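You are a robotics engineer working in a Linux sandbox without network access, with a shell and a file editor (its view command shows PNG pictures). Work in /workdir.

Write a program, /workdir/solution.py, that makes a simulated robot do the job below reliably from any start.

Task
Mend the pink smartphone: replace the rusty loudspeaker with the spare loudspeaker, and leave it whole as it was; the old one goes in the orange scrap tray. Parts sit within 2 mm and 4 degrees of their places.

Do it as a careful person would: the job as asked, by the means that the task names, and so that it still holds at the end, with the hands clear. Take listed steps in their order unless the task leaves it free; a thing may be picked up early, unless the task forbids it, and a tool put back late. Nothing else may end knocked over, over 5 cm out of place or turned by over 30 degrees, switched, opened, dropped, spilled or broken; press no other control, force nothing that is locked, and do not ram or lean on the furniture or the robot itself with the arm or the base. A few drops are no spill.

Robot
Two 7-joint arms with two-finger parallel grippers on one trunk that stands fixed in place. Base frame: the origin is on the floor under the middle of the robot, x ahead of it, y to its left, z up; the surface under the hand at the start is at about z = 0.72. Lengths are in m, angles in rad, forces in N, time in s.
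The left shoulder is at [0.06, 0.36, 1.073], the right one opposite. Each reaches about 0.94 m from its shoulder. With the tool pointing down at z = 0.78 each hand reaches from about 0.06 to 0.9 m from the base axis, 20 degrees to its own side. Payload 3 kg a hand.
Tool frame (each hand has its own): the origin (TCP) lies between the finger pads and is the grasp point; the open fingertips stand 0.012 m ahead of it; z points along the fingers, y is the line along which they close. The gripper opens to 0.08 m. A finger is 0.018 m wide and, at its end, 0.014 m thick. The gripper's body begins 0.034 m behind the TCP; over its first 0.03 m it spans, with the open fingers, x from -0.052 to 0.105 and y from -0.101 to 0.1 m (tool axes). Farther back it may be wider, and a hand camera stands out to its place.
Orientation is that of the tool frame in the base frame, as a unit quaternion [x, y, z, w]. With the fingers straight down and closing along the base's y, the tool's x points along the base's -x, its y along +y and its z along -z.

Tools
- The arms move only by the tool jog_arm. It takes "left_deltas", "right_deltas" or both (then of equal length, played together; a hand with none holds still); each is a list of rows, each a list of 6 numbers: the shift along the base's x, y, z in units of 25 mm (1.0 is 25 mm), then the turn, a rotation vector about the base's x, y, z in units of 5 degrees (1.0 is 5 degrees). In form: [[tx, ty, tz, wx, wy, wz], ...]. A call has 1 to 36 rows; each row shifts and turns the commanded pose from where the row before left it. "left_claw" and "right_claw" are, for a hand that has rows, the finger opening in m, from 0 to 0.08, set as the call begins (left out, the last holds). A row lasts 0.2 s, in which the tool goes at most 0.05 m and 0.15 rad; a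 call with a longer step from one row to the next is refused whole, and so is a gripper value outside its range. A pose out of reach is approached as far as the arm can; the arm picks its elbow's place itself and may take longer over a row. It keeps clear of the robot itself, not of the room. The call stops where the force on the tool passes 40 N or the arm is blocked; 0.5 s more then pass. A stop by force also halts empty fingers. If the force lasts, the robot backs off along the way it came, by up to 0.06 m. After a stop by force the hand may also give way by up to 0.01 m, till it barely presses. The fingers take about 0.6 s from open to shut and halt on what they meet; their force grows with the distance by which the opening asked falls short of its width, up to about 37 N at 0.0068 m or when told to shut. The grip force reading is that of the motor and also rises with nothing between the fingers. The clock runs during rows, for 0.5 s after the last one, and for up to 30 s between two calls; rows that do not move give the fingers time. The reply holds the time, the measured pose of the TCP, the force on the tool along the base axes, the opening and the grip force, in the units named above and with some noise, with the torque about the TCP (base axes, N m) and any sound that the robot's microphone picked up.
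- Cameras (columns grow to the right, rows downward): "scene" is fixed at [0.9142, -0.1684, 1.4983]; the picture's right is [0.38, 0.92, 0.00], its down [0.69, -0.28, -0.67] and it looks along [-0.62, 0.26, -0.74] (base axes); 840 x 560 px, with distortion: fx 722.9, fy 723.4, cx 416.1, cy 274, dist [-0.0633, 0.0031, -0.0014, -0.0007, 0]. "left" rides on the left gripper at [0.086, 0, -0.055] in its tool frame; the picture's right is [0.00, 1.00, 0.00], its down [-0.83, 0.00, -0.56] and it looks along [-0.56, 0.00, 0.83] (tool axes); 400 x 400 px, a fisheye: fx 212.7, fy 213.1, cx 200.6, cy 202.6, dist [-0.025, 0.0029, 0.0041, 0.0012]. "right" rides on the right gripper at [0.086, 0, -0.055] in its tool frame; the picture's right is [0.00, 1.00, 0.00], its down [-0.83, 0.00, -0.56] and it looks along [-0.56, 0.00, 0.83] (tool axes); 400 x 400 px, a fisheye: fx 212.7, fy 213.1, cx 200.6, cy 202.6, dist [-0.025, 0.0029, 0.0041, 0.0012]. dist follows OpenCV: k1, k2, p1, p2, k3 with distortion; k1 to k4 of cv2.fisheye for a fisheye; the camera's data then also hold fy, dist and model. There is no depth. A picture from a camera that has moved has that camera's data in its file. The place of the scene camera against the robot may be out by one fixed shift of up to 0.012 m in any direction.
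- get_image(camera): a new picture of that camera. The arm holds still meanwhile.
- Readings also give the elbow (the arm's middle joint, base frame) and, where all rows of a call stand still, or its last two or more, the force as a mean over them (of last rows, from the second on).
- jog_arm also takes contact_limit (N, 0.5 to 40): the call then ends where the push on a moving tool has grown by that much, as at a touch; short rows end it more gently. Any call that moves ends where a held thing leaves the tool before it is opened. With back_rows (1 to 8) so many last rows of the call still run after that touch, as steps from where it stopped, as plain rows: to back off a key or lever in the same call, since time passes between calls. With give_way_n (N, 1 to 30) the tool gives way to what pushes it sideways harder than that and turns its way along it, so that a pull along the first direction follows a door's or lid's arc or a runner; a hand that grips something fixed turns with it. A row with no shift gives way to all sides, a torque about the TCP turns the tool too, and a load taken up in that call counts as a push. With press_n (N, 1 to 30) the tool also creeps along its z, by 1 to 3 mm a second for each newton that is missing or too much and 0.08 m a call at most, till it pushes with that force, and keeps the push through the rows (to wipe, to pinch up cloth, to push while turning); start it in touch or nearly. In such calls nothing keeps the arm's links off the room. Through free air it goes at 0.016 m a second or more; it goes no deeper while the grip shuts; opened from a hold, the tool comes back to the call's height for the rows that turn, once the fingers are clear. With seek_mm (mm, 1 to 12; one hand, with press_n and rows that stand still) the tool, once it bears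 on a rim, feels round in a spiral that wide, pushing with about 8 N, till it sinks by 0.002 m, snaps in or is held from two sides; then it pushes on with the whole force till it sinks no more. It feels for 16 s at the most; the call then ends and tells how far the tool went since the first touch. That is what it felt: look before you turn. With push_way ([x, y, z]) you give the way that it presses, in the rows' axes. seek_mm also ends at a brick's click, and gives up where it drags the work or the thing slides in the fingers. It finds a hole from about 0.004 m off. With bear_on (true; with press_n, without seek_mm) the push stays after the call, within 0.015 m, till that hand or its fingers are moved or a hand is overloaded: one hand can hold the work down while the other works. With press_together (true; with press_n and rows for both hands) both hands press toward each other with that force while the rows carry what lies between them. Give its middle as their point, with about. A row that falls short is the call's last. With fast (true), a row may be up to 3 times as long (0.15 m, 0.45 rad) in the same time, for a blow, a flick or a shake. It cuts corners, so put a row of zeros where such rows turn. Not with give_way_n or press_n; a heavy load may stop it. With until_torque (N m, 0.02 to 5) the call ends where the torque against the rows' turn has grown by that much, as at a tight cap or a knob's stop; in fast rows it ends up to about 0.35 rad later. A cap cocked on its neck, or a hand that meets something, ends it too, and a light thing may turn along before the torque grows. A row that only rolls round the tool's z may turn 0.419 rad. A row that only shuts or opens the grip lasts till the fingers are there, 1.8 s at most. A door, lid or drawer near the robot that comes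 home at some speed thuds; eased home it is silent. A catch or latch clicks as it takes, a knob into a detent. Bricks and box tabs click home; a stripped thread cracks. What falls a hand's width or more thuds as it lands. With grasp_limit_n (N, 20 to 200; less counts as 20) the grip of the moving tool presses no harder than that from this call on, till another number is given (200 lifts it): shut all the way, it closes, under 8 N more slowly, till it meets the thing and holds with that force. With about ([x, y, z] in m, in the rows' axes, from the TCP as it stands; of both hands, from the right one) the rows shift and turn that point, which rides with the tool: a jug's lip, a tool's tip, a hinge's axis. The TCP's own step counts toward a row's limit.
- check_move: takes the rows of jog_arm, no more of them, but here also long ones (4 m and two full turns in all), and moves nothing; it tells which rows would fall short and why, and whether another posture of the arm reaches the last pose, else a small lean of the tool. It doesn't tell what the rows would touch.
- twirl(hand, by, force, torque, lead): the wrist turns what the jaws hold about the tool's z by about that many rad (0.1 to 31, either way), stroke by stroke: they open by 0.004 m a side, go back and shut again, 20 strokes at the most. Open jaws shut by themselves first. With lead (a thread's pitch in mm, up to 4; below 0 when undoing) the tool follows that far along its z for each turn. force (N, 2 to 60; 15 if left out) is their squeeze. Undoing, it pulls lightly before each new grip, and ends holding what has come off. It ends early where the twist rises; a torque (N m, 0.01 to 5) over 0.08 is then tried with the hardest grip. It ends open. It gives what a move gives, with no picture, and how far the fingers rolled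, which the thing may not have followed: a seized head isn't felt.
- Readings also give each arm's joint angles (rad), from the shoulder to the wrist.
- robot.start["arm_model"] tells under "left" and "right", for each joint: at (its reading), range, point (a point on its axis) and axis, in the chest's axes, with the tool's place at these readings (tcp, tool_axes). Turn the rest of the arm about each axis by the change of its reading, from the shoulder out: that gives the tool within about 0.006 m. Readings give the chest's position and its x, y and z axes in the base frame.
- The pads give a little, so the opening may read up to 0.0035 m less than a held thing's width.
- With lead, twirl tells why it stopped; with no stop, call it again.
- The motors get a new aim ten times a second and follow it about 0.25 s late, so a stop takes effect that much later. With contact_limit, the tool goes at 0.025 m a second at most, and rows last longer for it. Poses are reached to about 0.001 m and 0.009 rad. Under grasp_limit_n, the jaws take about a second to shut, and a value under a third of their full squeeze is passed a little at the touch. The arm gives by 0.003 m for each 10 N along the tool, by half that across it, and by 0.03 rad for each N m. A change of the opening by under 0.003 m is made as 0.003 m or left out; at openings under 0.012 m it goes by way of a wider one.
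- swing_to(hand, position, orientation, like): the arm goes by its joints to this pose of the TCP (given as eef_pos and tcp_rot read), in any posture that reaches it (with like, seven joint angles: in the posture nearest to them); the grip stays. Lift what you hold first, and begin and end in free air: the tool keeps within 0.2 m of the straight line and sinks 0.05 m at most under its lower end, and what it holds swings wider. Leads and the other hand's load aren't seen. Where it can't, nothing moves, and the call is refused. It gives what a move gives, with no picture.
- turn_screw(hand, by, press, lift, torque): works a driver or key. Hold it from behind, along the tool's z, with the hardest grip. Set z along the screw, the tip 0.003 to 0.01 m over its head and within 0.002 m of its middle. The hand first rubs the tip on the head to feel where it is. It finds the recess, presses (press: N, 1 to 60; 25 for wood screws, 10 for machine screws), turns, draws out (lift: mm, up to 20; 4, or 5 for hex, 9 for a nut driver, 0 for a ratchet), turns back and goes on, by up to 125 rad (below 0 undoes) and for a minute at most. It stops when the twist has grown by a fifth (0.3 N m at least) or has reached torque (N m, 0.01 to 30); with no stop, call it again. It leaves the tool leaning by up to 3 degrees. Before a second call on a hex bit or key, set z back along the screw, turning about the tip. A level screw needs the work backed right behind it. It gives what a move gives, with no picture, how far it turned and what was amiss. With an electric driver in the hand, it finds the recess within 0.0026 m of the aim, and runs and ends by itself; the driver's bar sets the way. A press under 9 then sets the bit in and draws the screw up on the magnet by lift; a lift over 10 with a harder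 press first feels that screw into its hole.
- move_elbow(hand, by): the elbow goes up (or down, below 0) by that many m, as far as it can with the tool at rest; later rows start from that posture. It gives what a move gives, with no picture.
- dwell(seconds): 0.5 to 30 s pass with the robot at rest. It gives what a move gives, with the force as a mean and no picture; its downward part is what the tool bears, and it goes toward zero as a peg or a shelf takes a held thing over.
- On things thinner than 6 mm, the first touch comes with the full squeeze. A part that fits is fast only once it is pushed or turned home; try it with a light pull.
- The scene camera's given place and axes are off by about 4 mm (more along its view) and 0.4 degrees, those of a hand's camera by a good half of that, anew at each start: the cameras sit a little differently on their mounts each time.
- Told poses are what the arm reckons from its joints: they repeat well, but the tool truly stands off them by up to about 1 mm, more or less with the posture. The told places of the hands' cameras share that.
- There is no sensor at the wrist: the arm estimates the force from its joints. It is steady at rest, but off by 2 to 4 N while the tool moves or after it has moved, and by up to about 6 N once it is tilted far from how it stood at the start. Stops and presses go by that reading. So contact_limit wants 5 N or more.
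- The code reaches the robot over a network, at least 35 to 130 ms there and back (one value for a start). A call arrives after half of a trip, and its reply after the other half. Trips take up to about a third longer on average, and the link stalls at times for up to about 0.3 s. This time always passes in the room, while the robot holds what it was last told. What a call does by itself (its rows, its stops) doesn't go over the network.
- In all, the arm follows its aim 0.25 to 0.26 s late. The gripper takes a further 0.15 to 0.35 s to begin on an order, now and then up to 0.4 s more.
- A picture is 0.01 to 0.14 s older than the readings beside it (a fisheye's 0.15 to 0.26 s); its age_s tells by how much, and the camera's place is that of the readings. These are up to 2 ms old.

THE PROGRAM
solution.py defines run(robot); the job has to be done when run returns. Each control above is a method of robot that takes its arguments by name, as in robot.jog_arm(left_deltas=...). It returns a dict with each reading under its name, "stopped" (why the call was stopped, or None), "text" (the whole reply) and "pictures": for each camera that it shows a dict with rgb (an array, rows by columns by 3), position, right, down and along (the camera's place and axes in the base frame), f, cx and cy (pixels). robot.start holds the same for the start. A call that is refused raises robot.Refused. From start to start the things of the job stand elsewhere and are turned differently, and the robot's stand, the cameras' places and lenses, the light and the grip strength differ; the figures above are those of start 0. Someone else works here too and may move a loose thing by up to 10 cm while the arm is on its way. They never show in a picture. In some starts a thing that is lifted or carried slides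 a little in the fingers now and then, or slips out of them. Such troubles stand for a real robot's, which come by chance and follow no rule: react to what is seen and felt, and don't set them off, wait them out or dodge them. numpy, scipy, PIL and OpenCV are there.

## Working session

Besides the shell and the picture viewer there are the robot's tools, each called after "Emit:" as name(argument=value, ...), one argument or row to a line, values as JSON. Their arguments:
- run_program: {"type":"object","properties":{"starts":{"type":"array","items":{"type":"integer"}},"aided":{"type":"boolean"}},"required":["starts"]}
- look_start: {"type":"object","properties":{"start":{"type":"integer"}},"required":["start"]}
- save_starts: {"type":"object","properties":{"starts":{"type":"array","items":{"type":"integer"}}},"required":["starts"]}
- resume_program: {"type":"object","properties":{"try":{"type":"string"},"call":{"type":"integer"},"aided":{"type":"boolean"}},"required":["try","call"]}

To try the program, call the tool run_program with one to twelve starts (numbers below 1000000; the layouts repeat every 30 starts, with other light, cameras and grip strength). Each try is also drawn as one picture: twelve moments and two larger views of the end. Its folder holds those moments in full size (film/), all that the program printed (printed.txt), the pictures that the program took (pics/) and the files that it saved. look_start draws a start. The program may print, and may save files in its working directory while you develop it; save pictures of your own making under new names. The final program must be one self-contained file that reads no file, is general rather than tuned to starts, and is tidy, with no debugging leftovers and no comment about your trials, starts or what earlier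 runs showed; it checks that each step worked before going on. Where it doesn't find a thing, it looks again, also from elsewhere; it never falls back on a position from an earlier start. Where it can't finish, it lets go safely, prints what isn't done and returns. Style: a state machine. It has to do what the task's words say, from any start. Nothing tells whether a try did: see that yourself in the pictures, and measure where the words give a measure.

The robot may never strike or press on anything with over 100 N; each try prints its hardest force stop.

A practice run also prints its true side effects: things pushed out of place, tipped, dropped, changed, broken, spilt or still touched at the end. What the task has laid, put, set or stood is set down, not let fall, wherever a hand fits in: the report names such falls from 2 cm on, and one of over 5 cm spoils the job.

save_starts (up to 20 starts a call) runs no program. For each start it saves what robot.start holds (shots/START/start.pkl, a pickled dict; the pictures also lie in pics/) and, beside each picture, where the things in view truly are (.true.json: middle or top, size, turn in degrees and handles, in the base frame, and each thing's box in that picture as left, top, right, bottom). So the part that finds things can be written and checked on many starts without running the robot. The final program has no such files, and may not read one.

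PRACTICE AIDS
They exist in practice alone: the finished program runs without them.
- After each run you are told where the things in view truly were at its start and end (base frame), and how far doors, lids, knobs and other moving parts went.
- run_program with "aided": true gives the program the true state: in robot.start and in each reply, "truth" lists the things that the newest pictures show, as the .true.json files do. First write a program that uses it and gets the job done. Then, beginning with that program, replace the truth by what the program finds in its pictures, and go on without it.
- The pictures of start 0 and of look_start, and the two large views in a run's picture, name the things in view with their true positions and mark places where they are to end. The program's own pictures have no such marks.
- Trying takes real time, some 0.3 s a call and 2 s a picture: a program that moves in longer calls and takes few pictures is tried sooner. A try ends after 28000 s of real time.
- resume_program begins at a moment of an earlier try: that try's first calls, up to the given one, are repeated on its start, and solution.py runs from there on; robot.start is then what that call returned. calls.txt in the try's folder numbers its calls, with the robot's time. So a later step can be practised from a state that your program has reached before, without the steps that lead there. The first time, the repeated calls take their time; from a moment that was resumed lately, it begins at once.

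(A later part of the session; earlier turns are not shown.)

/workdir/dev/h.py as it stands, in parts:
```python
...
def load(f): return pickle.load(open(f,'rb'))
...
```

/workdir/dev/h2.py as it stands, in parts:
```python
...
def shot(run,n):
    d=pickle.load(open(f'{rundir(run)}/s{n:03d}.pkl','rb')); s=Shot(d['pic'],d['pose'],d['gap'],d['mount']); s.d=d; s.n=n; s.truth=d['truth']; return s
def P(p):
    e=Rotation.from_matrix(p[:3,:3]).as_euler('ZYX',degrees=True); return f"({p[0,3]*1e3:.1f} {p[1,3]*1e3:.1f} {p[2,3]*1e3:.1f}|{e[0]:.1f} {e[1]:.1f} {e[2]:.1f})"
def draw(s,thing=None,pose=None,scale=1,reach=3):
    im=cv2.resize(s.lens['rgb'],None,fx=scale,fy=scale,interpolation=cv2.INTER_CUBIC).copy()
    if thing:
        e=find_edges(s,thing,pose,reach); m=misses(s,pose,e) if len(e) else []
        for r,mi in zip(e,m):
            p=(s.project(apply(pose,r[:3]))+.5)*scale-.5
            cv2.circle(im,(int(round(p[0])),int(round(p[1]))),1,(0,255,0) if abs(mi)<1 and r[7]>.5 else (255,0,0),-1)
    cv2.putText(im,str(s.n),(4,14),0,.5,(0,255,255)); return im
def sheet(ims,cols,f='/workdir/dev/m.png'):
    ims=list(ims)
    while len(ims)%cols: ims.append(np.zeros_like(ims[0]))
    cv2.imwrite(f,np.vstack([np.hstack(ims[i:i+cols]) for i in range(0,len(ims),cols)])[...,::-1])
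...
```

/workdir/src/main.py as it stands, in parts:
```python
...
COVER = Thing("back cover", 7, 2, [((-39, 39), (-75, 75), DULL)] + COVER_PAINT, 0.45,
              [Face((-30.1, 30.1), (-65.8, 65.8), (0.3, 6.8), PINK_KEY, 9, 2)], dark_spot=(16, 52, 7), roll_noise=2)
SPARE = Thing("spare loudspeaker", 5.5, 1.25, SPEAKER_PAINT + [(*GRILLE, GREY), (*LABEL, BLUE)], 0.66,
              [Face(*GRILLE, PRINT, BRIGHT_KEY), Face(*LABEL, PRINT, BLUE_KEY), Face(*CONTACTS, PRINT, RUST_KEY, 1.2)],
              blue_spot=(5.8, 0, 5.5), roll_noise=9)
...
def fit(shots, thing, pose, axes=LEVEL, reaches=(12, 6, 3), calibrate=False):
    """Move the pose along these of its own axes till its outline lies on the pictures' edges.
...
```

View /workdir/dev/m.png

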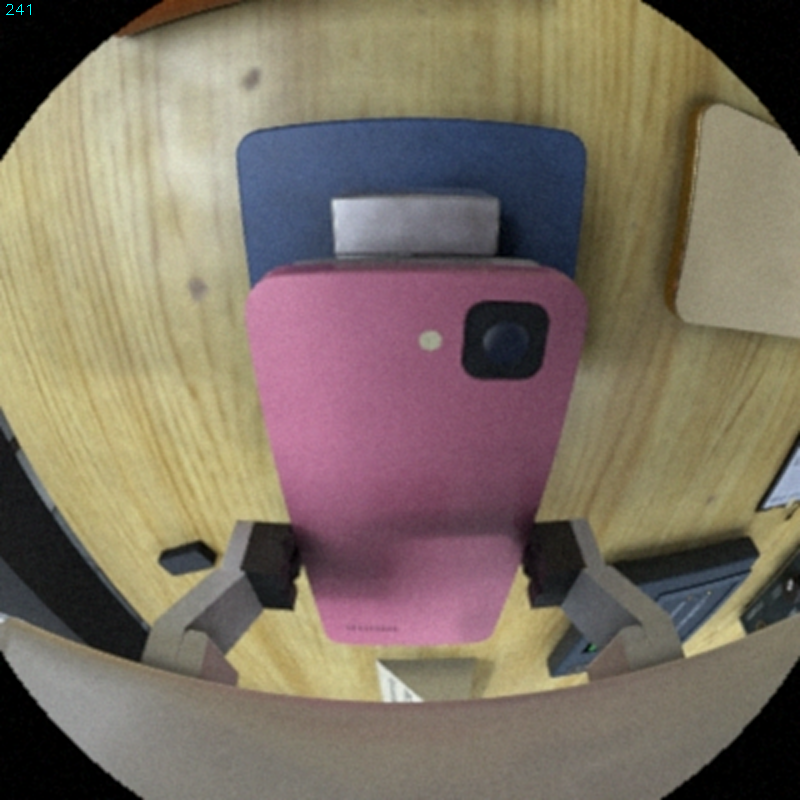

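```bash
cd /workdir && for r in 1 3 4 7 8; do echo "--- $r"; sed -n '/== measure for the spare/,/== measure for the cover/p' runs/018_start$r/log.txt | grep -v "012345" | cut -c1-200; done | head -150
```

```text
--- 1
[147 218s] == measure for the spare cpu 6
[152 223s]   fit phone [150, 152] 015 (449.6 -30.3 720.0|0.1 0.0 0.0) d (-0.0 5.4 0.0|0.1 0.0 0.0) q=0.99 truth [0.45, 0.29, 0.724] 0.0 t0 
[152 223s] == fetch the spare cpu 7
[160 237s]   fit spare loudspeaker [158, 160] 0125 (335.7 -112.8 727.1|26.2 0.0 0.0) d (0.0 -0.1 0.0|0.1 0.0 0.0) q=0.98 truth [0.336, -0.112, 0.731] 26.0 t0 
[162 239s]   fit spare loudspeaker [162] 015 (335.3 -112.5 727.1|26.5 0.0 0.0) d (-0.2 0.5 0.0|0.3 0.0 0.0) q=0.95 truth [0.336, -0.112, 0.731] 26.0 t0 
[164 243s]    right align (335.3 -112.6 751.9|116.7 0.1 -0.1) err (-0.1 0.1 0.3|0.1 0.1 -0.1) F [1.2, -2.0, 0.8] gap 0.0617  
[165 244s]    right lower (334.9 -111.9 741.8|116.7 0.1 -0.1) err (0.7 0.1 0.2|0.1 0.1 -0.1) F [1.4, -2.8, 0.7] gap 0.0617 0.0001907095966395822 
[166 246s] == bring the spare cpu 10
[168 250s] == line the spare up cpu 10
[169 250s]   fit phone [169] 015 (449.3 -30.1 720.0|0.2 0.0 0.0) d (-0.2 0.2 0.0|0.1 0.0 0.0) q=1.00 truth [0.45, 0.29, 0.724] 0.0 t0 
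[169 250s] == insert the spare cpu 10
[170 250s]   fit spare loudspeaker [170] 1 (450.1 -79.1 765.5|0.0 -0.2 -0.1) d (0.0 0.9 0.0|0.0 0.0 0.0) q=0.39 truth [0.451, -0.08, 0.769] 0.0 t1 
insert the spare: the spare loudspeaker has slid in the fingers
[172 255s]    right lower (334.9 -111.5 741.9|116.4 -0.2 0.4) err (0.5 -0.0 0.1|-0.1 -0.2 0.4) F [0.6, -0.7, -0.5] gap 0.0486 9.87955443366717e-05 
[174 258s] == press the spare cpu 10
[179 263s]   fit spare loudspeaker [177, 179] 0125 (335.5 -111.7 726.3|26.6 0.0 0.0) d (-0.1 -0.2 -0.0|0.3 0.0 0.0) q=0.97 truth [0.336, -0.112, 0.731] 26.0 t0 
press the spare: the spare loudspeaker does not lie on its seat
[179 263s] == fetch the spare cpu 11
[183 266s]   fit spare loudspeaker [181, 183] 0125 (335.5 -112.1 727.6|26.3 0.0 0.0) d (0.0 0.1 0.1|-0.0 0.0 0.0) q=0.97 truth [0.336, -0.112, 0.731] 26.0 t0 
[185 269s]   fit spare loudspeaker [185] 015 (335.7 -112.5 727.6|27.1 0.0 0.0) d (-0.0 -0.4 0.0|0.8 0.0 0.0) q=0.96 truth [0.336, -0.112, 0.731] 26.0 t0 
[188 273s]    right align (335.4 -112.1 752.1|117.1 0.0 -0.2) err (0.5 0.1 -0.0|0.0 0.0 -0.2) F [0.5, -1.6, 0.7] gap 0.0617  
[189 274s]    right lower (335.2 -112.1 742.6|117.1 0.0 -0.2) err (0.6 0.3 0.5|0.0 0.0 -0.2) F [1.3, -2.3, 0.3] gap 0.0617 0.0004948784142833063 
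[190 276s] == bring the spare cpu 12
[192 280s] == line the spare up cpu 12
[193 280s]   fit phone [193] 015 (449.1 -30.1 720.0|0.2 0.0 0.0) d (-0.2 -0.0 0.0|0.0 0.0 0.0) q=1.00 truth [0.45, 0.29, 0.724] 0.0 t0 
[193 280s] == insert the spare cpu 12
[194 280s]   fit spare loudspeaker [194] 1 (450.0 -78.8 765.7|0.2 -0.1 -0.1) d (-0.0 1.5 0.0|0.0 0.0 -0.0) q=0.67 truth [0.451, -0.079, 0.769] -1.0 t1 
[195 281s]    right align (449.0 -81.2 774.2|90.2 0.1 -0.1) err (-0.1 0.3 0.2|-0.0 0.1 -0.1) F [-0.5, -1.7, 0.1] gap 0.0488  
[205 288s]    ! jog_arm ['right_deltas'] ['heard: snap']
[205 288s]    right push (448.8 -80.4 767.6|90.1 0.1 -0.1)  F [-3.5, -4.8, 21.5] gap 0.0486 True [-0.7  1.3  1.2  2.3 -1.6  1.2 -0.1]
[208 292s] == press the spare cpu 12
[208 292s] == inspect the spare cpu 12
[214 299s]   fit phone [212, 214] 015 (449.7 -30.2 720.0|0.1 0.0 0.0) d (0.6 2.9 0.0|0.1 0.0 0.0) q=0.98 truth [0.45, 0.29, 0.724] 0.0 t0 
[218 302s]   fit spare loudspeaker [216, 218] 0125 (449.6 -80.2 754.1|0.2 0.0 0.0) d (0.1 -0.4 0.3|-0.2 0.0 0.0) q=0.99 truth [0.45, -0.08, 0.757] 0.0 t0 
[218 302s] == measure for the cover cpu 14
--- 3
[145 209s] == measure for the spare cpu 7
[150 213s]   fit phone [148, 150] 015 (399.5 -79.6 720.0|-0.1 0.0 0.0) d (-0.6 5.6 0.0|-0.1 0.0 0.0) q=1.00 truth [0.397, 0.241, 0.724] 0.0 t0 
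[150 213s] == fetch the spare cpu 7
[158 227s]   fit spare loudspeaker [156, 158] 0125 (421.3 -235.2 729.0|-19.6 0.0 0.0) d (0.0 0.1 -0.0|-0.1 0.0 0.0) q=0.96 truth [0.421, -0.236, 0.731] -20.0 t0 
[161 230s]   fit spare loudspeaker [161] 015 (420.7 -236.5 729.0|-19.4 0.0 0.0) d (-0.1 -1.5 0.0|0.2 0.0 0.0) q=0.95 truth [0.421, -0.236, 0.731] -20.0 t0 
[163 233s]    right align (420.9 -236.5 753.2|70.8 -0.1 -0.1) err (0.1 -0.2 -0.3|0.2 -0.1 -0.1) F [1.0, 1.1, 1.3] gap 0.0616  
[164 234s]    right lower (420.7 -236.2 744.3|70.8 -0.2 -0.1) err (0.3 0.1 0.8|0.2 -0.2 -0.1) F [0.9, 0.2, 1.4] gap 0.0616 0.0008125194454200457 
[165 237s] == bring the spare cpu 10
[167 240s] == line the spare up cpu 10
[168 240s]   fit phone [168] 015 (399.6 -79.4 720.0|0.0 0.0 0.0) d (0.1 0.2 0.0|0.1 0.0 0.0) q=1.00 truth [0.397, 0.241, 0.724] 0.0 t0 
[168 240s] == insert the spare cpu 10
[169 240s]   fit spare loudspeaker [169] 1 (399.4 -129.8 765.8|-0.3 0.1 -0.2) d (-0.0 -0.2 0.0|0.0 0.0 -0.0) q=0.88 truth [0.4, -0.129, 0.768] -1.0 t1 
[170 241s]    right align (400.0 -129.0 774.5|90.2 -0.2 -0.2) err (-0.1 -0.4 0.2|0.1 -0.2 -0.2) F [0.3, -0.6, 1.3] gap 0.0486  
[181 249s]    right push (400.1 -128.5 770.9|90.3 -0.5 -0.3)  F [-1.9, -6.4, 35.8] gap 0.0486 True [-0.9  1.3  1.3  2.5 -1.7  1.2 -0. ]
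[184 254s] == press the spare cpu 10
[190 259s]   fit spare loudspeaker [188, 190] 0125 (400.5 -126.3 754.1|0.4 0.0 0.0) d (0.0 -0.6 0.4|-0.3 0.0 0.0) q=0.94 truth [0.4, -0.128, 0.758] 0.0 t2 
[192 265s]    right align (400.9 -126.2 777.5|90.2 0.1 -0.1) err (0.1 -0.4 0.0|-0.2 0.1 -0.1) F [-0.9, 0.8, 2.7] gap 0.0  
[204 274s]    ! jog_arm ['right_deltas'] ['stopped in row 1 (right hand): the force on the tool passed its limit at 42 N (the readings are from after the stop); the commanded pose is ']
[204 274s]    right push (400.7 -125.3 773.4|90.2 -0.6 -0.0)  F [0.4, 0.9, 4.6] gap 0.0097 True [-0.9  1.3  1.3  2.5 -1.6  1.2 -0. ]
[208 278s]    right align (400.4 -123.2 777.4|90.4 0.0 0.0) err (0.1 0.1 -0.1|0.0 0.0 0.0) F [-0.1, 0.4, 1.2] gap 0.0  
[220 287s]    right push (400.1 -123.2 773.2|90.4 -0.2 -0.1)  F [-2.8, -9.0, 37.7] gap 0.0 True [-0.9  1.3  1.3  2.5 -1.6  1.2 -0. ]
[224 292s]    right align (400.7 -129.4 777.3|90.4 0.0 0.0) err (-0.1 -0.2 -0.2|0.0 0.0 0.0) F [-0.8, 0.3, 0.9] gap 0.0  
[235 300s]    right push (400.8 -129.6 773.3|90.4 -0.5 -0.2)  F [-3.3, -8.9, 35.2] gap 0.0 True [-0.9  1.3  1.3  2.5 -1.6  1.2 -0. ]
press the spare: the spare loudspeaker did not snap in
[238 303s] == fetch the spare cpu 11
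[244 309s]   fit spare loudspeaker [242, 244] 0125 (400.6 -127.1 756.0|1.0 0.0 0.0) d (0.1 -0.1 0.2|-0.5 0.0 0.0) q=0.97 truth [0.4, -0.128, 0.758] 1.0 t2 
[246 312s]   fit spare loudspeaker [246] 015 (400.3 -127.8 756.0|1.6 0.0 0.0) d (-0.3 -0.7 0.0|0.6 0.0 0.0) q=0.95 truth [0.4, -0.128, 0.758] 1.0 t2 
[248 315s]    right align (400.4 -127.9 780.6|91.5 0.0 0.0) err (-0.1 -0.1 0.1|-0.1 0.0 0.0) F [0.7, -1.1, 2.3] gap 0.0619  
[249 317s]    right lower (400.1 -127.9 771.5|91.5 0.0 0.0) err (-0.1 0.2 1.0|-0.1 0.0 0.0) F [0.4, -0.8, 2.5] gap 0.0619 0.0009857886671681415 
[250 319s] == bring the spare cpu 13
[251 320s] == line the spare up cpu 13
[252 320s]   fit phone [252] 015 (399.4 -79.3 720.0|0.1 0.0 0.0) d (-0.2 0.1 0.0|0.1 0.0 0.0) q=1.00 truth [0.397, 0.241, 0.724] 0.0 t0 
[252 320s] == insert the spare cpu 13
[253 320s]   fit spare loudspeaker [253] 1 (399.8 -130.4 767.8|0.4 0.0 0.0) d (0.0 -0.7 0.0|-0.0 0.0 0.0) q=0.87 truth [0.4, -0.129, 0.77] 0.0 t2 
[256 323s]    right align (399.2 -128.9 773.8|90.4 0.0 0.0) err (-0.2 0.4 -0.2|0.3 0.0 0.0) F [1.0, 0.4, 1.9] gap 0.0486  
[266 331s]    ! jog_arm ['right_deltas'] ['heard: snap']
[266 331s]    right push (399.6 -130.0 768.9|90.3 0.2 0.0)  F [-4.7, -11.0, 30.6] gap 0.0486 True [-0.9  1.3  1.3  2.5 -1.7  1.2 -0. ]
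[269 335s] == press the spare cpu 13
[269 335s] == inspect the spare cpu 13
[275 341s]   fit phone [273, 275] 015 (399.8 -78.9 720.0|0.0 0.0 0.0) d (0.3 3.4 0.0|0.0 0.0 0.0) q=0.99 truth [0.397, 0.241, 0.724] 0.0 t0 
[279 344s]   fit spare loudspeaker [277, 279] 0125 (399.6 -129.3 754.2|0.2 0.0 0.0) d (0.1 -0.1 0.1|-0.1 0.0 0.0) q=1.00 truth [0.4, -0.13, 0.757] 0.0 t0 
[279 344s] == measure for the cover cpu 15
--- 4
[147 214s] == measure for the spare cpu 6
[152 218s]   fit phone [150, 152] 015 (500.3 -30.7 720.0|-0.1 0.0 0.0) d (0.2 4.6 0.0|-0.1 0.0 0.0) q=0.95 truth [0.5, 0.29, 0.724] 0.0 t0 
[152 218s] == fetch the spare cpu 7
[160 231s]   fit spare loudspeaker [158, 160] 0125 (367.0 -67.9 727.4|-27.9 0.0 0.0) d (0.1 -0.1 0.1|-0.2 0.0 0.0) q=0.98 truth [0.367, -0.067, 0.731] -28.0 t0 
[163 234s]   fit spare loudspeaker [163] 015 (367.0 -67.6 727.4|-27.9 0.0 0.0) d (-0.1 0.3 0.0|-0.0 0.0 0.0) q=0.96 truth [0.367, -0.067, 0.731] -28.0 t0 
[166 239s]    right align (367.1 -67.9 752.0|62.1 -0.1 -0.1) err (-0.2 -0.2 0.1|-0.0 -0.1 -0.1) F [-0.7, 0.6, 1.7] gap 0.0617  
[167 240s]    right lower (366.7 -68.4 741.7|62.1 -0.1 0.1) err (-0.8 -0.1 -0.2|-0.0 -0.1 0.1) F [0.1, 0.3, 1.1] gap 0.0617 -0.00019296726123663177 
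[168 242s] == bring the spare cpu 10
[170 246s] == line the spare up cpu 10
[171 246s]   fit phone [171] 015 (499.6 -30.7 720.0|0.0 0.0 0.0) d (-0.7 -0.0 0.0|0.2 0.0 0.0) q=1.00 truth [0.5, 0.29, 0.724] 0.0 t0 
[171 246s] == insert the spare cpu 10
[172 246s]   fit spare loudspeaker [172] 1 (500.4 -80.0 764.9|-0.3 -0.2 0.1) d (-0.0 -0.3 0.0|-0.0 0.0 0.0) q=0.61 truth [0.501, -0.08, 0.768] 0.0 t1 
[173 247s]    right align (500.0 -81.2 773.2|90.2 -0.0 0.2) err (0.1 -0.4 -0.1|0.1 -0.0 0.2) F [-0.8, -0.1, 0.5] gap 0.0488  
[184 255s]    ! jog_arm ['right_deltas'] ['heard: snap']
[184 255s]    right push (500.1 -80.9 767.9|90.2 -0.2 -0.0)  F [-5.5, -7.5, 30.1] gap 0.0488 True [-0.7  1.2  1.2  2.2 -1.5  1.1 -0.2]
[187 260s] == press the spare cpu 10
[187 260s] == inspect the spare cpu 10
[193 266s]   fit phone [191, 193] 015 (500.2 -31.2 720.0|-0.2 0.0 0.0) d (0.6 2.6 0.0|-0.2 0.0 0.0) q=0.95 truth [0.5, 0.29, 0.724] 0.0 t0 
[197 269s]   fit spare loudspeaker [195, 197] 0125 (500.0 -80.8 753.8|-0.0 0.0 0.0) d (0.1 -0.6 0.4|-0.4 0.0 0.0) q=0.98 truth [0.5, -0.08, 0.757] 0.0 t0 
[197 269s] == measure for the cover cpu 11
--- 7
[145 213s] == measure for the spare cpu 6
[150 217s]   fit phone [148, 150] 015 (499.8 20.1 720.0|0.1 0.0 0.0) d (0.1 5.9 0.0|0.1 0.0 0.0) q=1.00 truth [0.5, 0.345, 0.724] 0.0 t0 
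[150 217s] == fetch the spare cpu 7
[158 231s]   fit spare loudspeaker [156, 158] 0125 (411.7 -165.1 727.1|-35.2 0.0 0.0) d (0.0 0.0 0.0|-0.1 0.0 0.0) q=0.98 truth [0.411, -0.165, 0.731] -35.0 t0 
[161 234s]   fit spare loudspeaker [161] 015 (411.5 -165.0 727.1|-34.9 0.0 0.0) d (-0.2 0.0 0.0|0.2 0.0 0.0) q=0.96 truth [0.411, -0.165, 0.731] -35.0 t0 
[165 239s]    right align (410.5 -164.8 751.2|55.2 0.1 -0.1) err (-0.4 0.9 -0.4|0.1 0.1 -0.1) F [0.4, 0.2, -0.4] gap 0.0618  
[166 241s]    right lower (410.6 -164.9 741.6|55.2 0.0 0.0) err (-0.5 0.8 -0.0|0.1 0.0 0.0) F [-0.8, 0.2, -0.8] gap 0.0618 -3.655727266915765e-05 
[167 243s] == bring the spare cpu 10
[169 247s] == line the spare up cpu 10
[170 247s]   fit phone [170] 015 (499.8 19.8 720.0|0.1 0.0 0.0) d (0.1 -0.2 0.0|-0.0 0.0 0.0) q=1.00 truth [0.5, 0.345, 0.724] 0.0 t0 
[170 247s] == insert the spare cpu 10
[171 247s]   fit spare loudspeaker [171] 1 (500.3 -30.1 766.0|-0.4 -0.2 0.0) d (-0.0 -0.0 0.0|0.0 0.0 -0.0) q=0.94 truth [0.5, -0.03, 0.77] -1.0 t1 
[174 250s]    right align (499.8 -30.3 772.7|90.2 -0.2 -0.0) err (0.3 0.1 -0.8|0.1 -0.2 -0.0) F [-1.0, -0.1, -1.3] gap 0.0489  
[186 259s]    right push (500.3 -29.6 768.3|90.2 -0.2 -0.0)  F [-5.2, -4.6, 31.8] gap 0.0489 True [-0.2  0.8  0.8  2.1 -1.   0.7 -0.3]
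[189 264s] == press the spare cpu 10
[195 270s]   fit spare loudspeaker [193, 195] 0125 (499.8 -30.4 755.1|-0.1 0.0 0.0) d (0.0 -0.1 0.1|-0.1 0.0 0.0) q=0.99 truth [0.5, -0.03, 0.758] 0.0 t0 
[199 277s]    right align (500.4 -29.6 777.4|90.0 -0.2 0.2) err (0.8 -0.6 -0.1|0.1 -0.2 0.2) F [0.5, -0.3, 0.1] gap 0.0  
[212 287s]    right push (500.7 -29.5 772.3|90.1 -0.2 -0.1)  F [-5.4, -8.0, 35.1] gap 0.0 True [-0.2  0.8  0.8  2.1 -1.   0.7 -0.3]
[215 291s]    right align (500.0 -27.2 777.6|90.0 0.2 0.0) err (0.2 -0.2 0.1|0.1 0.2 0.0) F [0.1, -1.2, -0.2] gap 0.0  
[227 300s]    ! jog_arm ['right_deltas'] ['heard: snap', 'stopped in row 1 (right hand): the force on the tool passed its limit at 40 N (the readings are from after the stop); the commanded pose is ']
[227 300s]    right push (501.4 -27.2 771.8|90.0 0.2 -0.1)  F [0.5, -0.1, -0.3] gap 0.0057 True [-0.2  0.8  0.8  2.1 -1.   0.7 -0.3]
[228 301s] == inspect the spare cpu 11
[235 309s]   fit phone [233, 235] 015 (500.4 20.2 720.0|-0.2 0.0 0.0) d (0.5 3.3 0.0|-0.2 0.0 0.0) q=0.98 truth [0.5, 0.345, 0.724] 0.0 t0 
[239 311s]   fit spare loudspeaker [237, 239] 0125 (500.1 -30.4 754.7|-0.3 0.0 0.0) d (0.1 -0.1 0.2|-0.6 0.0 0.0) q=0.99 truth [0.5, -0.03, 0.757] 0.0 t0 
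[239 311s] == measure for the cover cpu 13
--- 8
[145 214s] == measure for the spare cpu 6
[150 218s]   fit phone [148, 150] 015 (449.6 69.4 720.0|-0.1 0.0 0.0) d (-0.8 5.7 0.0|-0.1 0.0 0.0) q=1.00 truth [0.451, 0.391, 0.724] 0.0 t0 
[150 218s] == fetch the spare cpu 7
[158 231s]   fit spare loudspeaker [156, 158] 0125 (314.2 -34.9 727.7|-38.6 0.0 0.0) d (0.0 0.0 -0.0|0.0 0.0 0.0) q=0.97 truth [0.314, -0.034, 0.731] -38.0 t0 
[160 233s]   fit spare loudspeaker [160] 015 (314.2 -35.0 727.7|-38.4 0.0 0.0) d (0.0 -0.0 0.0|0.2 0.0 0.0) q=0.94 truth [0.314, -0.034, 0.731] -38.0 t0 
[164 239s]    right align (314.3 -34.2 751.8|51.7 0.0 0.0) err (0.6 0.4 -0.4|0.1 0.0 0.0) F [-0.8, 0.5, -1.1] gap 0.0619  
[165 240s]    right lower (314.4 -34.8 741.7|51.7 0.0 0.0) err (0.2 -0.0 -0.5|0.1 0.0 0.0) F [-1.4, -0.4, -0.5] gap 0.0619 -0.00046117096672482205 
[166 242s] == bring the spare cpu 10
[168 246s] == line the spare up cpu 10
[169 246s]   fit phone [169] 015 (450.3 69.5 720.0|-0.1 0.0 0.0) d (0.7 0.1 0.0|0.0 0.0 0.0) q=1.00 truth [0.451, 0.391, 0.724] 0.0 t0 
[169 246s] == insert the spare cpu 10
[170 246s]   fit spare loudspeaker [170] 1 (449.6 19.4 764.9|-0.3 -0.2 0.1) d (-0.0 0.4 0.0|-0.0 0.0 0.0) q=0.74 truth [0.449, 0.02, 0.768] 0.0 t0 
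[173 249s]    right align (450.5 19.7 772.7|90.0 -0.1 0.1) err (0.4 -0.3 -0.3|0.1 -0.1 0.1) F [-1.2, -0.3, -1.6] gap 0.049  
[181 255s]    ! jog_arm ['right_deltas'] ['heard: snap']
[181 255s]    right push (450.6 20.0 768.4|90.2 -0.2 -0.0)  F [-6.9, -4.9, 19.2] gap 0.049 True [-0.   0.8  0.7  2.1 -0.9  0.6 -0.2]
[184 259s] == press the spare cpu 10
[184 259s] == inspect the spare cpu 10
[190 265s]   fit phone [188, 190] 015 (449.9 69.4 720.0|-0.2 0.0 0.0) d (-0.4 2.9 0.0|-0.2 0.0 0.0) q=1.00 truth [0.451, 0.391, 0.724] 0.0 t0 
[194 268s]   fit spare loudspeaker [192, 194] 0125 (449.8 19.2 754.4|-0.1 0.0 0.0) d (0.1 -0.4 0.4|-0.3 0.0 0.0) q=1.00 truth [0.45, 0.02, 0.757] 0.0 t0 
[194 268s] == measure for the cover cpu 11
```

```bash
cd /workdir && python3 - <<'E'
import json,glob,collections
tops=collections.defaultdict(list)
for f in glob.glob('shots/*/pics/*scene.true.json')+glob.glob('shots/*/*scene*.true.json'):
    d=json.load(open(f))
    L=d if isinstance(d,list) else d.get('things',d)
    for t in L:
        if isinstance(t,dict) and 'foot_top_z' in t: tops[t['name']].append((t['foot_top_z'][1],*t['centre'][:2]))
import numpy as np
for k,v in sorted(tops.items(),key=lambda kv:-max(x[0] for x in kv[1])):
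    v=np.array(v); print(k.ljust(30),len(v),v.min(0),v.max(0))
E
ls shots | head -30
```

```text
battery charger plug           40 [ 0.825  0.56  -0.508] [ 0.825  0.71  -0.308]
phone hot plate plug           7 [ 0.825  0.79  -0.408] [ 0.825  0.84  -0.308]
alcohol dispenser              7 [ 0.798  0.7   -0.015] [0.798 0.85  0.085]
phone hot plate                6 [ 0.792  0.775 -0.1  ] [ 0.792  0.825 -0.05 ]
clear parts tub                2 [0.781 0.79  0.152] [0.781 0.79  0.252]
repair ticket                  36 [ 0.777  0.412 -0.395] [ 0.777  0.562 -0.195]
blue flux box                  3 [0.775 0.789 0.206] [0.775 0.839 0.306]
wipes box                      15 [0.774 0.748 0.095] [0.774 0.898 0.245]
stickers box                   5 [0.772 0.777 0.108] [0.772 0.827 0.208]
pink back cover                40 [ 0.761  0.4   -0.13 ] [0.761 0.55  0.07 ]
phone holder                   14 [ 0.759  0.45  -0.13 ] [0.759 0.55  0.07 ]
amber heat tape roll           1 [0.755 0.817 0.142] [0.755 0.817 0.142]
black port tester              7 [0.748 0.748 0.145] [0.748 0.898 0.245]
battery charger                37 [ 0.744  0.555 -0.28 ] [ 0.744  0.705 -0.08 ]
orange scrap tray              32 [0.744 0.37  0.05 ] [0.744 0.52  0.25 ]
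spare loudspeaker              40 [ 0.733  0.302 -0.28 ] [ 0.733  0.601 -0.023]
gold glass back                32 [ 0.729  0.555 -0.05 ] [0.729 0.705 0.15 ]
loudspeaker rest               25 [ 0.728  0.314 -0.28 ] [ 0.728  0.601 -0.034]
red phone                      30 [0.728 0.565 0.25 ] [0.728 0.715 0.45 ]
teal phone                     7 [0.728 0.615 0.36 ] [0.728 0.715 0.56 ]
gold phone                     30 [ 0.727  0.555 -0.05 ] [0.727 0.705 0.15 ]
flat phone battery             5 [ 0.724  0.63  -0.106] [ 0.724  0.78  -0.006]
black circuit board            39 [0.723 0.55  0.085] [0.723 0.7   0.285]
0
1
10
11
12
13
14
15
16
17
18
19
2
3
30
31
32
33
34
35
36
37
38
39
4
40
41
42
43
44
```

```bash
cd /workdir && cat > dev/v2.py <<'E'
from h2 import *
ims=[]
for run in sorted(glob.glob('/workdir/runs/01[78]_*')):
    for f in sorted(glob.glob(run+'/s*.pkl')):
        n=int(f[-7:-4]); s=shot(run,n)
        if s.d['in_hand'] is None: continue
        st=s.d['state']
        if 'scrap' in st: continue
        th=COVER if 'cover' in st else SPARE
        e=s.hand_pose@s.d['in_hand']; out=''
        for axes in (([0,1,5],[0,1,2,5]) if th is SPARE else ([1,2,3],[0,1,2,3,5])):
            p,q=fit([s],th,e,axes,(8,5,3)); out+=f'  {P(inv(e)@p)} {q:.2f}'
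        print(run[-10:],n,th.name[:5],out)
        if th is SPARE and ('insert' in st or 'fit' in st): ims.append(draw(s,th,p,scale=3)[690:990,360:840])
sheet(ims,3)
E
cd dev && python3 v2.py
```

```text
017_start0 190 spare   (-0.2 0.8 -0.0|-0.8 0.0 0.0) 0.80  (-0.3 -0.4 1.0|-0.6 0.0 0.0) 0.80
017_start0 433 back    (-0.0 -0.4 0.0|-0.0 0.0 -0.8) 0.80  (-0.5 0.4 0.5|0.5 0.0 -0.4) 0.99
018_start1 169 spare   (0.6 1.0 0.0|-0.1 0.0 0.0) 0.80  (0.6 0.0 0.8|-0.2 0.0 0.0) 0.78
018_start1 170 spare   (0.6 0.9 0.0|-0.2 0.0 0.0) 0.81  (0.6 0.3 0.5|-0.2 0.0 0.0) 0.78
018_start1 193 spare   (0.5 1.5 0.0|-0.1 0.0 0.0) 0.81  (0.4 0.9 0.5|-0.1 0.0 0.0) 0.81
018_start1 194 spare   (0.4 1.5 -0.0|-0.1 0.0 0.0) 0.80  (0.4 1.0 0.4|-0.1 0.0 0.0) 0.80
018_start1 240 back    (0.0 0.6 -4.4|-0.0 0.0 0.1) 0.93  (-0.3 0.5 -4.2|-0.2 -0.0 -0.2) 0.93
018_start1 241 back    (0.0 0.6 -4.4|0.0 0.0 0.1) 0.94  (-0.3 0.5 -4.2|-0.2 -0.0 -0.2) 0.93
018_start3 168 spare   (0.4 -0.0 0.0|0.8 0.0 0.0) 0.87  (0.5 2.2 -1.8|0.8 0.0 0.0) 0.91
018_start3 169 spare   (0.4 -0.2 0.0|0.7 0.0 0.0) 0.90  (0.4 2.1 -1.8|0.7 0.0 0.0) 0.93
018_start3 252 spare   (0.3 -0.7 0.0|0.4 0.0 0.0) 0.93  (0.3 0.3 -0.8|0.4 0.0 0.0) 0.96
018_start3 253 spare   (0.3 -0.7 0.0|0.5 0.0 0.0) 0.93  (0.3 0.4 -0.8|0.4 0.0 0.0) 0.96
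018_start3 302 back    (0.0 1.3 -0.5|-0.0 0.0 0.4) 1.00  (-0.0 1.3 -0.5|0.1 -0.0 0.4) 1.00
018_start3 303 back    (-0.0 1.4 -0.5|0.0 0.0 0.4) 1.00  (-0.0 1.4 -0.5|0.1 -0.0 0.4) 1.00
018_start4 171 spare   (0.5 -0.7 -0.0|0.7 0.0 0.0) 0.86  (0.5 -0.9 0.2|0.7 0.0 0.0) 0.87
018_start4 172 spare   (0.5 -0.2 -0.0|0.7 0.0 0.0) 0.88  (0.5 -0.6 0.3|0.7 0.0 0.0) 0.87
018_start4 221 back    (-0.0 1.2 -0.1|0.0 0.0 0.4) 0.73  (-0.3 1.0 -0.5|0.0 -0.0 0.1) 1.00
018_start4 222 back    (-0.0 1.2 -0.1|0.0 0.0 0.4) 0.74  (-0.3 1.0 -0.5|0.1 -0.0 0.1) 1.00
018_start5 169 spare   (-0.4 -0.2 0.0|-0.7 0.0 -0.0) 0.83  (-0.4 0.1 -0.2|-0.8 0.0 0.0) 0.81
018_start5 170 spare   (-0.3 -0.2 0.0|-0.5 0.0 0.0) 0.81  (-0.3 0.1 -0.2|-0.6 0.0 0.0) 0.83
018_start5 242 back    (0.0 -0.6 -0.5|-0.0 0.0 -0.3) 0.91  (-0.2 -0.5 -0.4|0.0 -0.0 -0.0) 0.96
018_start5 243 back    (0.0 -0.6 -0.5|-0.0 0.0 -0.3) 0.93  (-0.3 -0.5 -0.5|-0.0 -0.0 -0.0) 0.98
018_start7 170 spare   (0.1 0.0 0.0|-1.0 0.0 0.0) 0.96  (0.2 0.9 -0.7|-1.1 0.0 0.0) 0.96
018_start7 171 spare   (0.0 -0.1 -0.0|-1.0 0.0 0.0) 0.96  (0.1 0.8 -0.7|-1.1 0.0 0.0) 0.96
018_start7 261 back    (0.0 0.5 -1.2|0.0 0.0 -0.3) 0.63  (-0.6 0.8 -0.2|0.1 0.0 -0.1) 1.00
018_start7 262 back    (0.0 0.6 -1.2|0.0 0.0 -0.3) 0.63  (-0.6 0.9 -0.2|0.1 0.0 -0.1) 1.00
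018_start8 169 spare   (0.2 0.3 0.0|-0.8 0.0 0.0) 0.77  (0.2 0.6 -0.3|-1.0 0.0 0.0) 0.80
018_start8 170 spare   (0.2 0.4 0.0|-0.3 0.0 0.0) 0.74  (0.2 0.8 -0.4|-0.5 0.0 0.0) 0.77
018_start8 216 back    (0.0 1.0 0.1|0.0 0.0 -0.3) 0.91  (0.2 1.2 0.2|-0.1 -0.0 -0.0) 1.00
018_start8 217 back    (0.0 1.0 0.1|0.0 0.0 -0.4) 0.90  (0.2 1.2 0.2|-0.1 -0.0 -0.1) 1.00
```

View /workdir/dev/m.png

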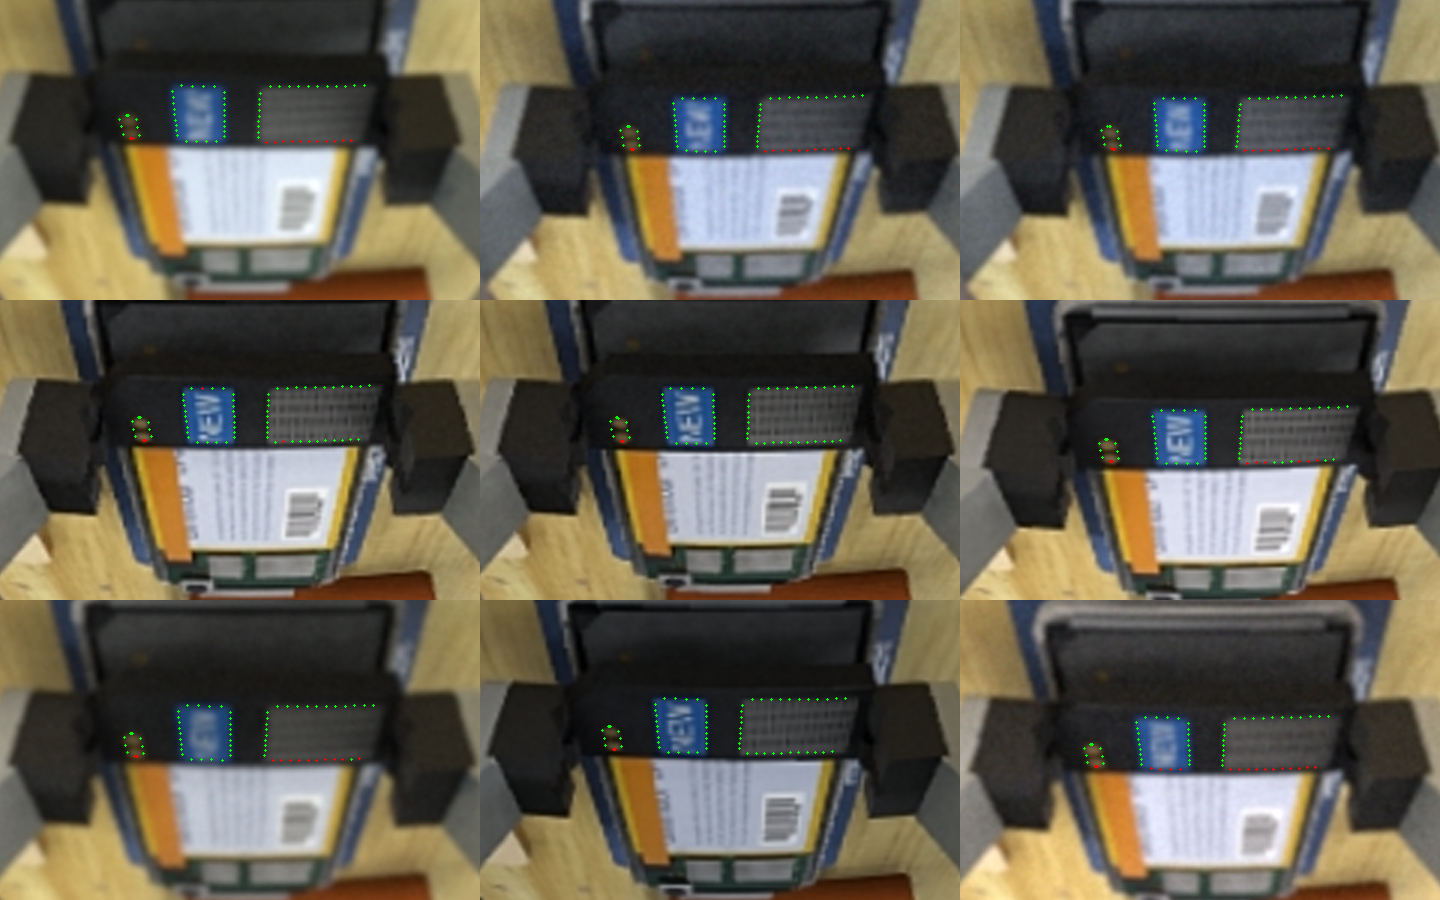

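```bash
cd /workdir && cat > dev/v3.py <<'E'
from h2 import *
import json
for run in sorted(glob.glob('/workdir/runs/01[78]_*')):
    last={}
    for f in sorted(glob.glob(run+'/s*.pkl')):
        d=pickle.load(open(f,'rb'))
        for k,t in d['truth'].items():
            c=np.array(t['centre'])
            if k in last and norm(c-last[k])>0.004 and k not in('pink back cover',) and not (d['in_hand'] is not None and 'loudsp' in k): print(run[-10:],f[-7:-4],d['state'],k,last[k],c)
            last[k]=c
    st=run.split('start')[1]
    for f in glob.glob(f'/workdir/shots/{st}/pics/*scene.true.json'):
        d=json.load(open(f)); L=d if isinstance(d,list) else d.get('things',d)
        d0=pickle.load(open(sorted(glob.glob(run+'/s*.pkl'))[3],'rb'))['truth']
        for t in L:
            if t['name'] in d0 and norm(np.array(t['centre'])-d0[t['name']]['centre'])>0.003: print('  start diff',t['name'],t['centre'],d0[t['name']]['centre'])
for run in sorted(glob.glob('/workdir/runs/01[78]_*')):
    for f in sorted(glob.glob(run+'/s*.pkl')):
        n=int(f[-7:-4]); s=shot(run,n)
        if s.d['in_hand'] is None or 'cover' not in s.d['state']: continue
        e=s.hand_pose@s.d['in_hand']; p,q=fit([s],COVER,e,[0,1,2,5],(10,5,3)); print(run[-10:],n,P(inv(e)@p),round(q,2))
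E
cd dev && python3 v3.py
```

```text
017_start0 141 check the tray rusty loudspeaker [0.469 0.149 0.769] [0.47  0.148 0.727]
017_start0 211 press the spare home spare loudspeaker [ 0.5   -0.081  0.771] [ 0.5   -0.08   0.758]Traceback (most recent call last):
  File "/workdir/dev/v3.py", line 16, in <module>
    if t['name'] in d0 and norm(np.array(t['centre'])-d0[t['name']]['centre'])>0.003: print('  start diff',t['name'],t['centre'],d0[t['name']]['centre'])
                                         ~^^^^^^^^^^
KeyError: 'centre'
```

```bash
cd /workdir/dev && sed -i "s/if t\['name'\] in d0 and/if 'centre' in t and t['name'] in d0 and/; s/not (d\['in_hand'\] is not None and 'loudsp' in k)/not ('loudsp' in k and (c[2]>0.74 or last[k][2]>0.74))/" v3.py && python3 v3.py
```

```text
018_start3 242 fetch the spare charger spring pin [ 0.579 -0.192  0.741] [ 0.563 -0.192  0.741]
018_start3 277 inspect the spare charger spring pin [ 0.563 -0.192  0.741] [ 0.579 -0.192  0.741]
018_start7 237 inspect the spare charger spring pin [ 0.663 -0.092  0.741] [ 0.679 -0.092  0.741]
017_start0 433 (-0.4 0.7 0.4|0.5 0.0 0.0) 0.98
018_start1 240 (-0.3 0.5 -4.3|-0.2 0.0 0.0) 0.93
018_start1 241 (-0.2 0.5 -4.3|-0.2 0.0 0.0) 0.93
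018_start3 302 (-0.0 1.2 -0.3|0.1 0.0 0.0) 1.0
018_start3 303 (-0.0 1.3 -0.3|0.1 0.0 0.0) 1.0
018_start4 221 (-0.3 1.0 -0.4|0.0 0.0 0.0) 1.0
018_start4 222 (-0.3 1.0 -0.4|0.1 0.0 0.0) 1.0
018_start5 242 (-0.2 -0.5 -0.5|0.0 0.0 0.0) 0.96
018_start5 243 (-0.3 -0.5 -0.5|-0.0 0.0 0.0) 0.98
018_start7 261 (-0.6 0.8 -0.3|0.1 0.0 -0.0) 1.0
018_start7 262 (-0.6 1.0 -0.3|0.1 0.0 -0.0) 1.0
018_start8 216 (0.2 1.2 0.2|-0.1 0.0 -0.0) 1.0
018_start8 217 (0.2 1.2 0.2|-0.1 0.0 0.0) 1.0
```

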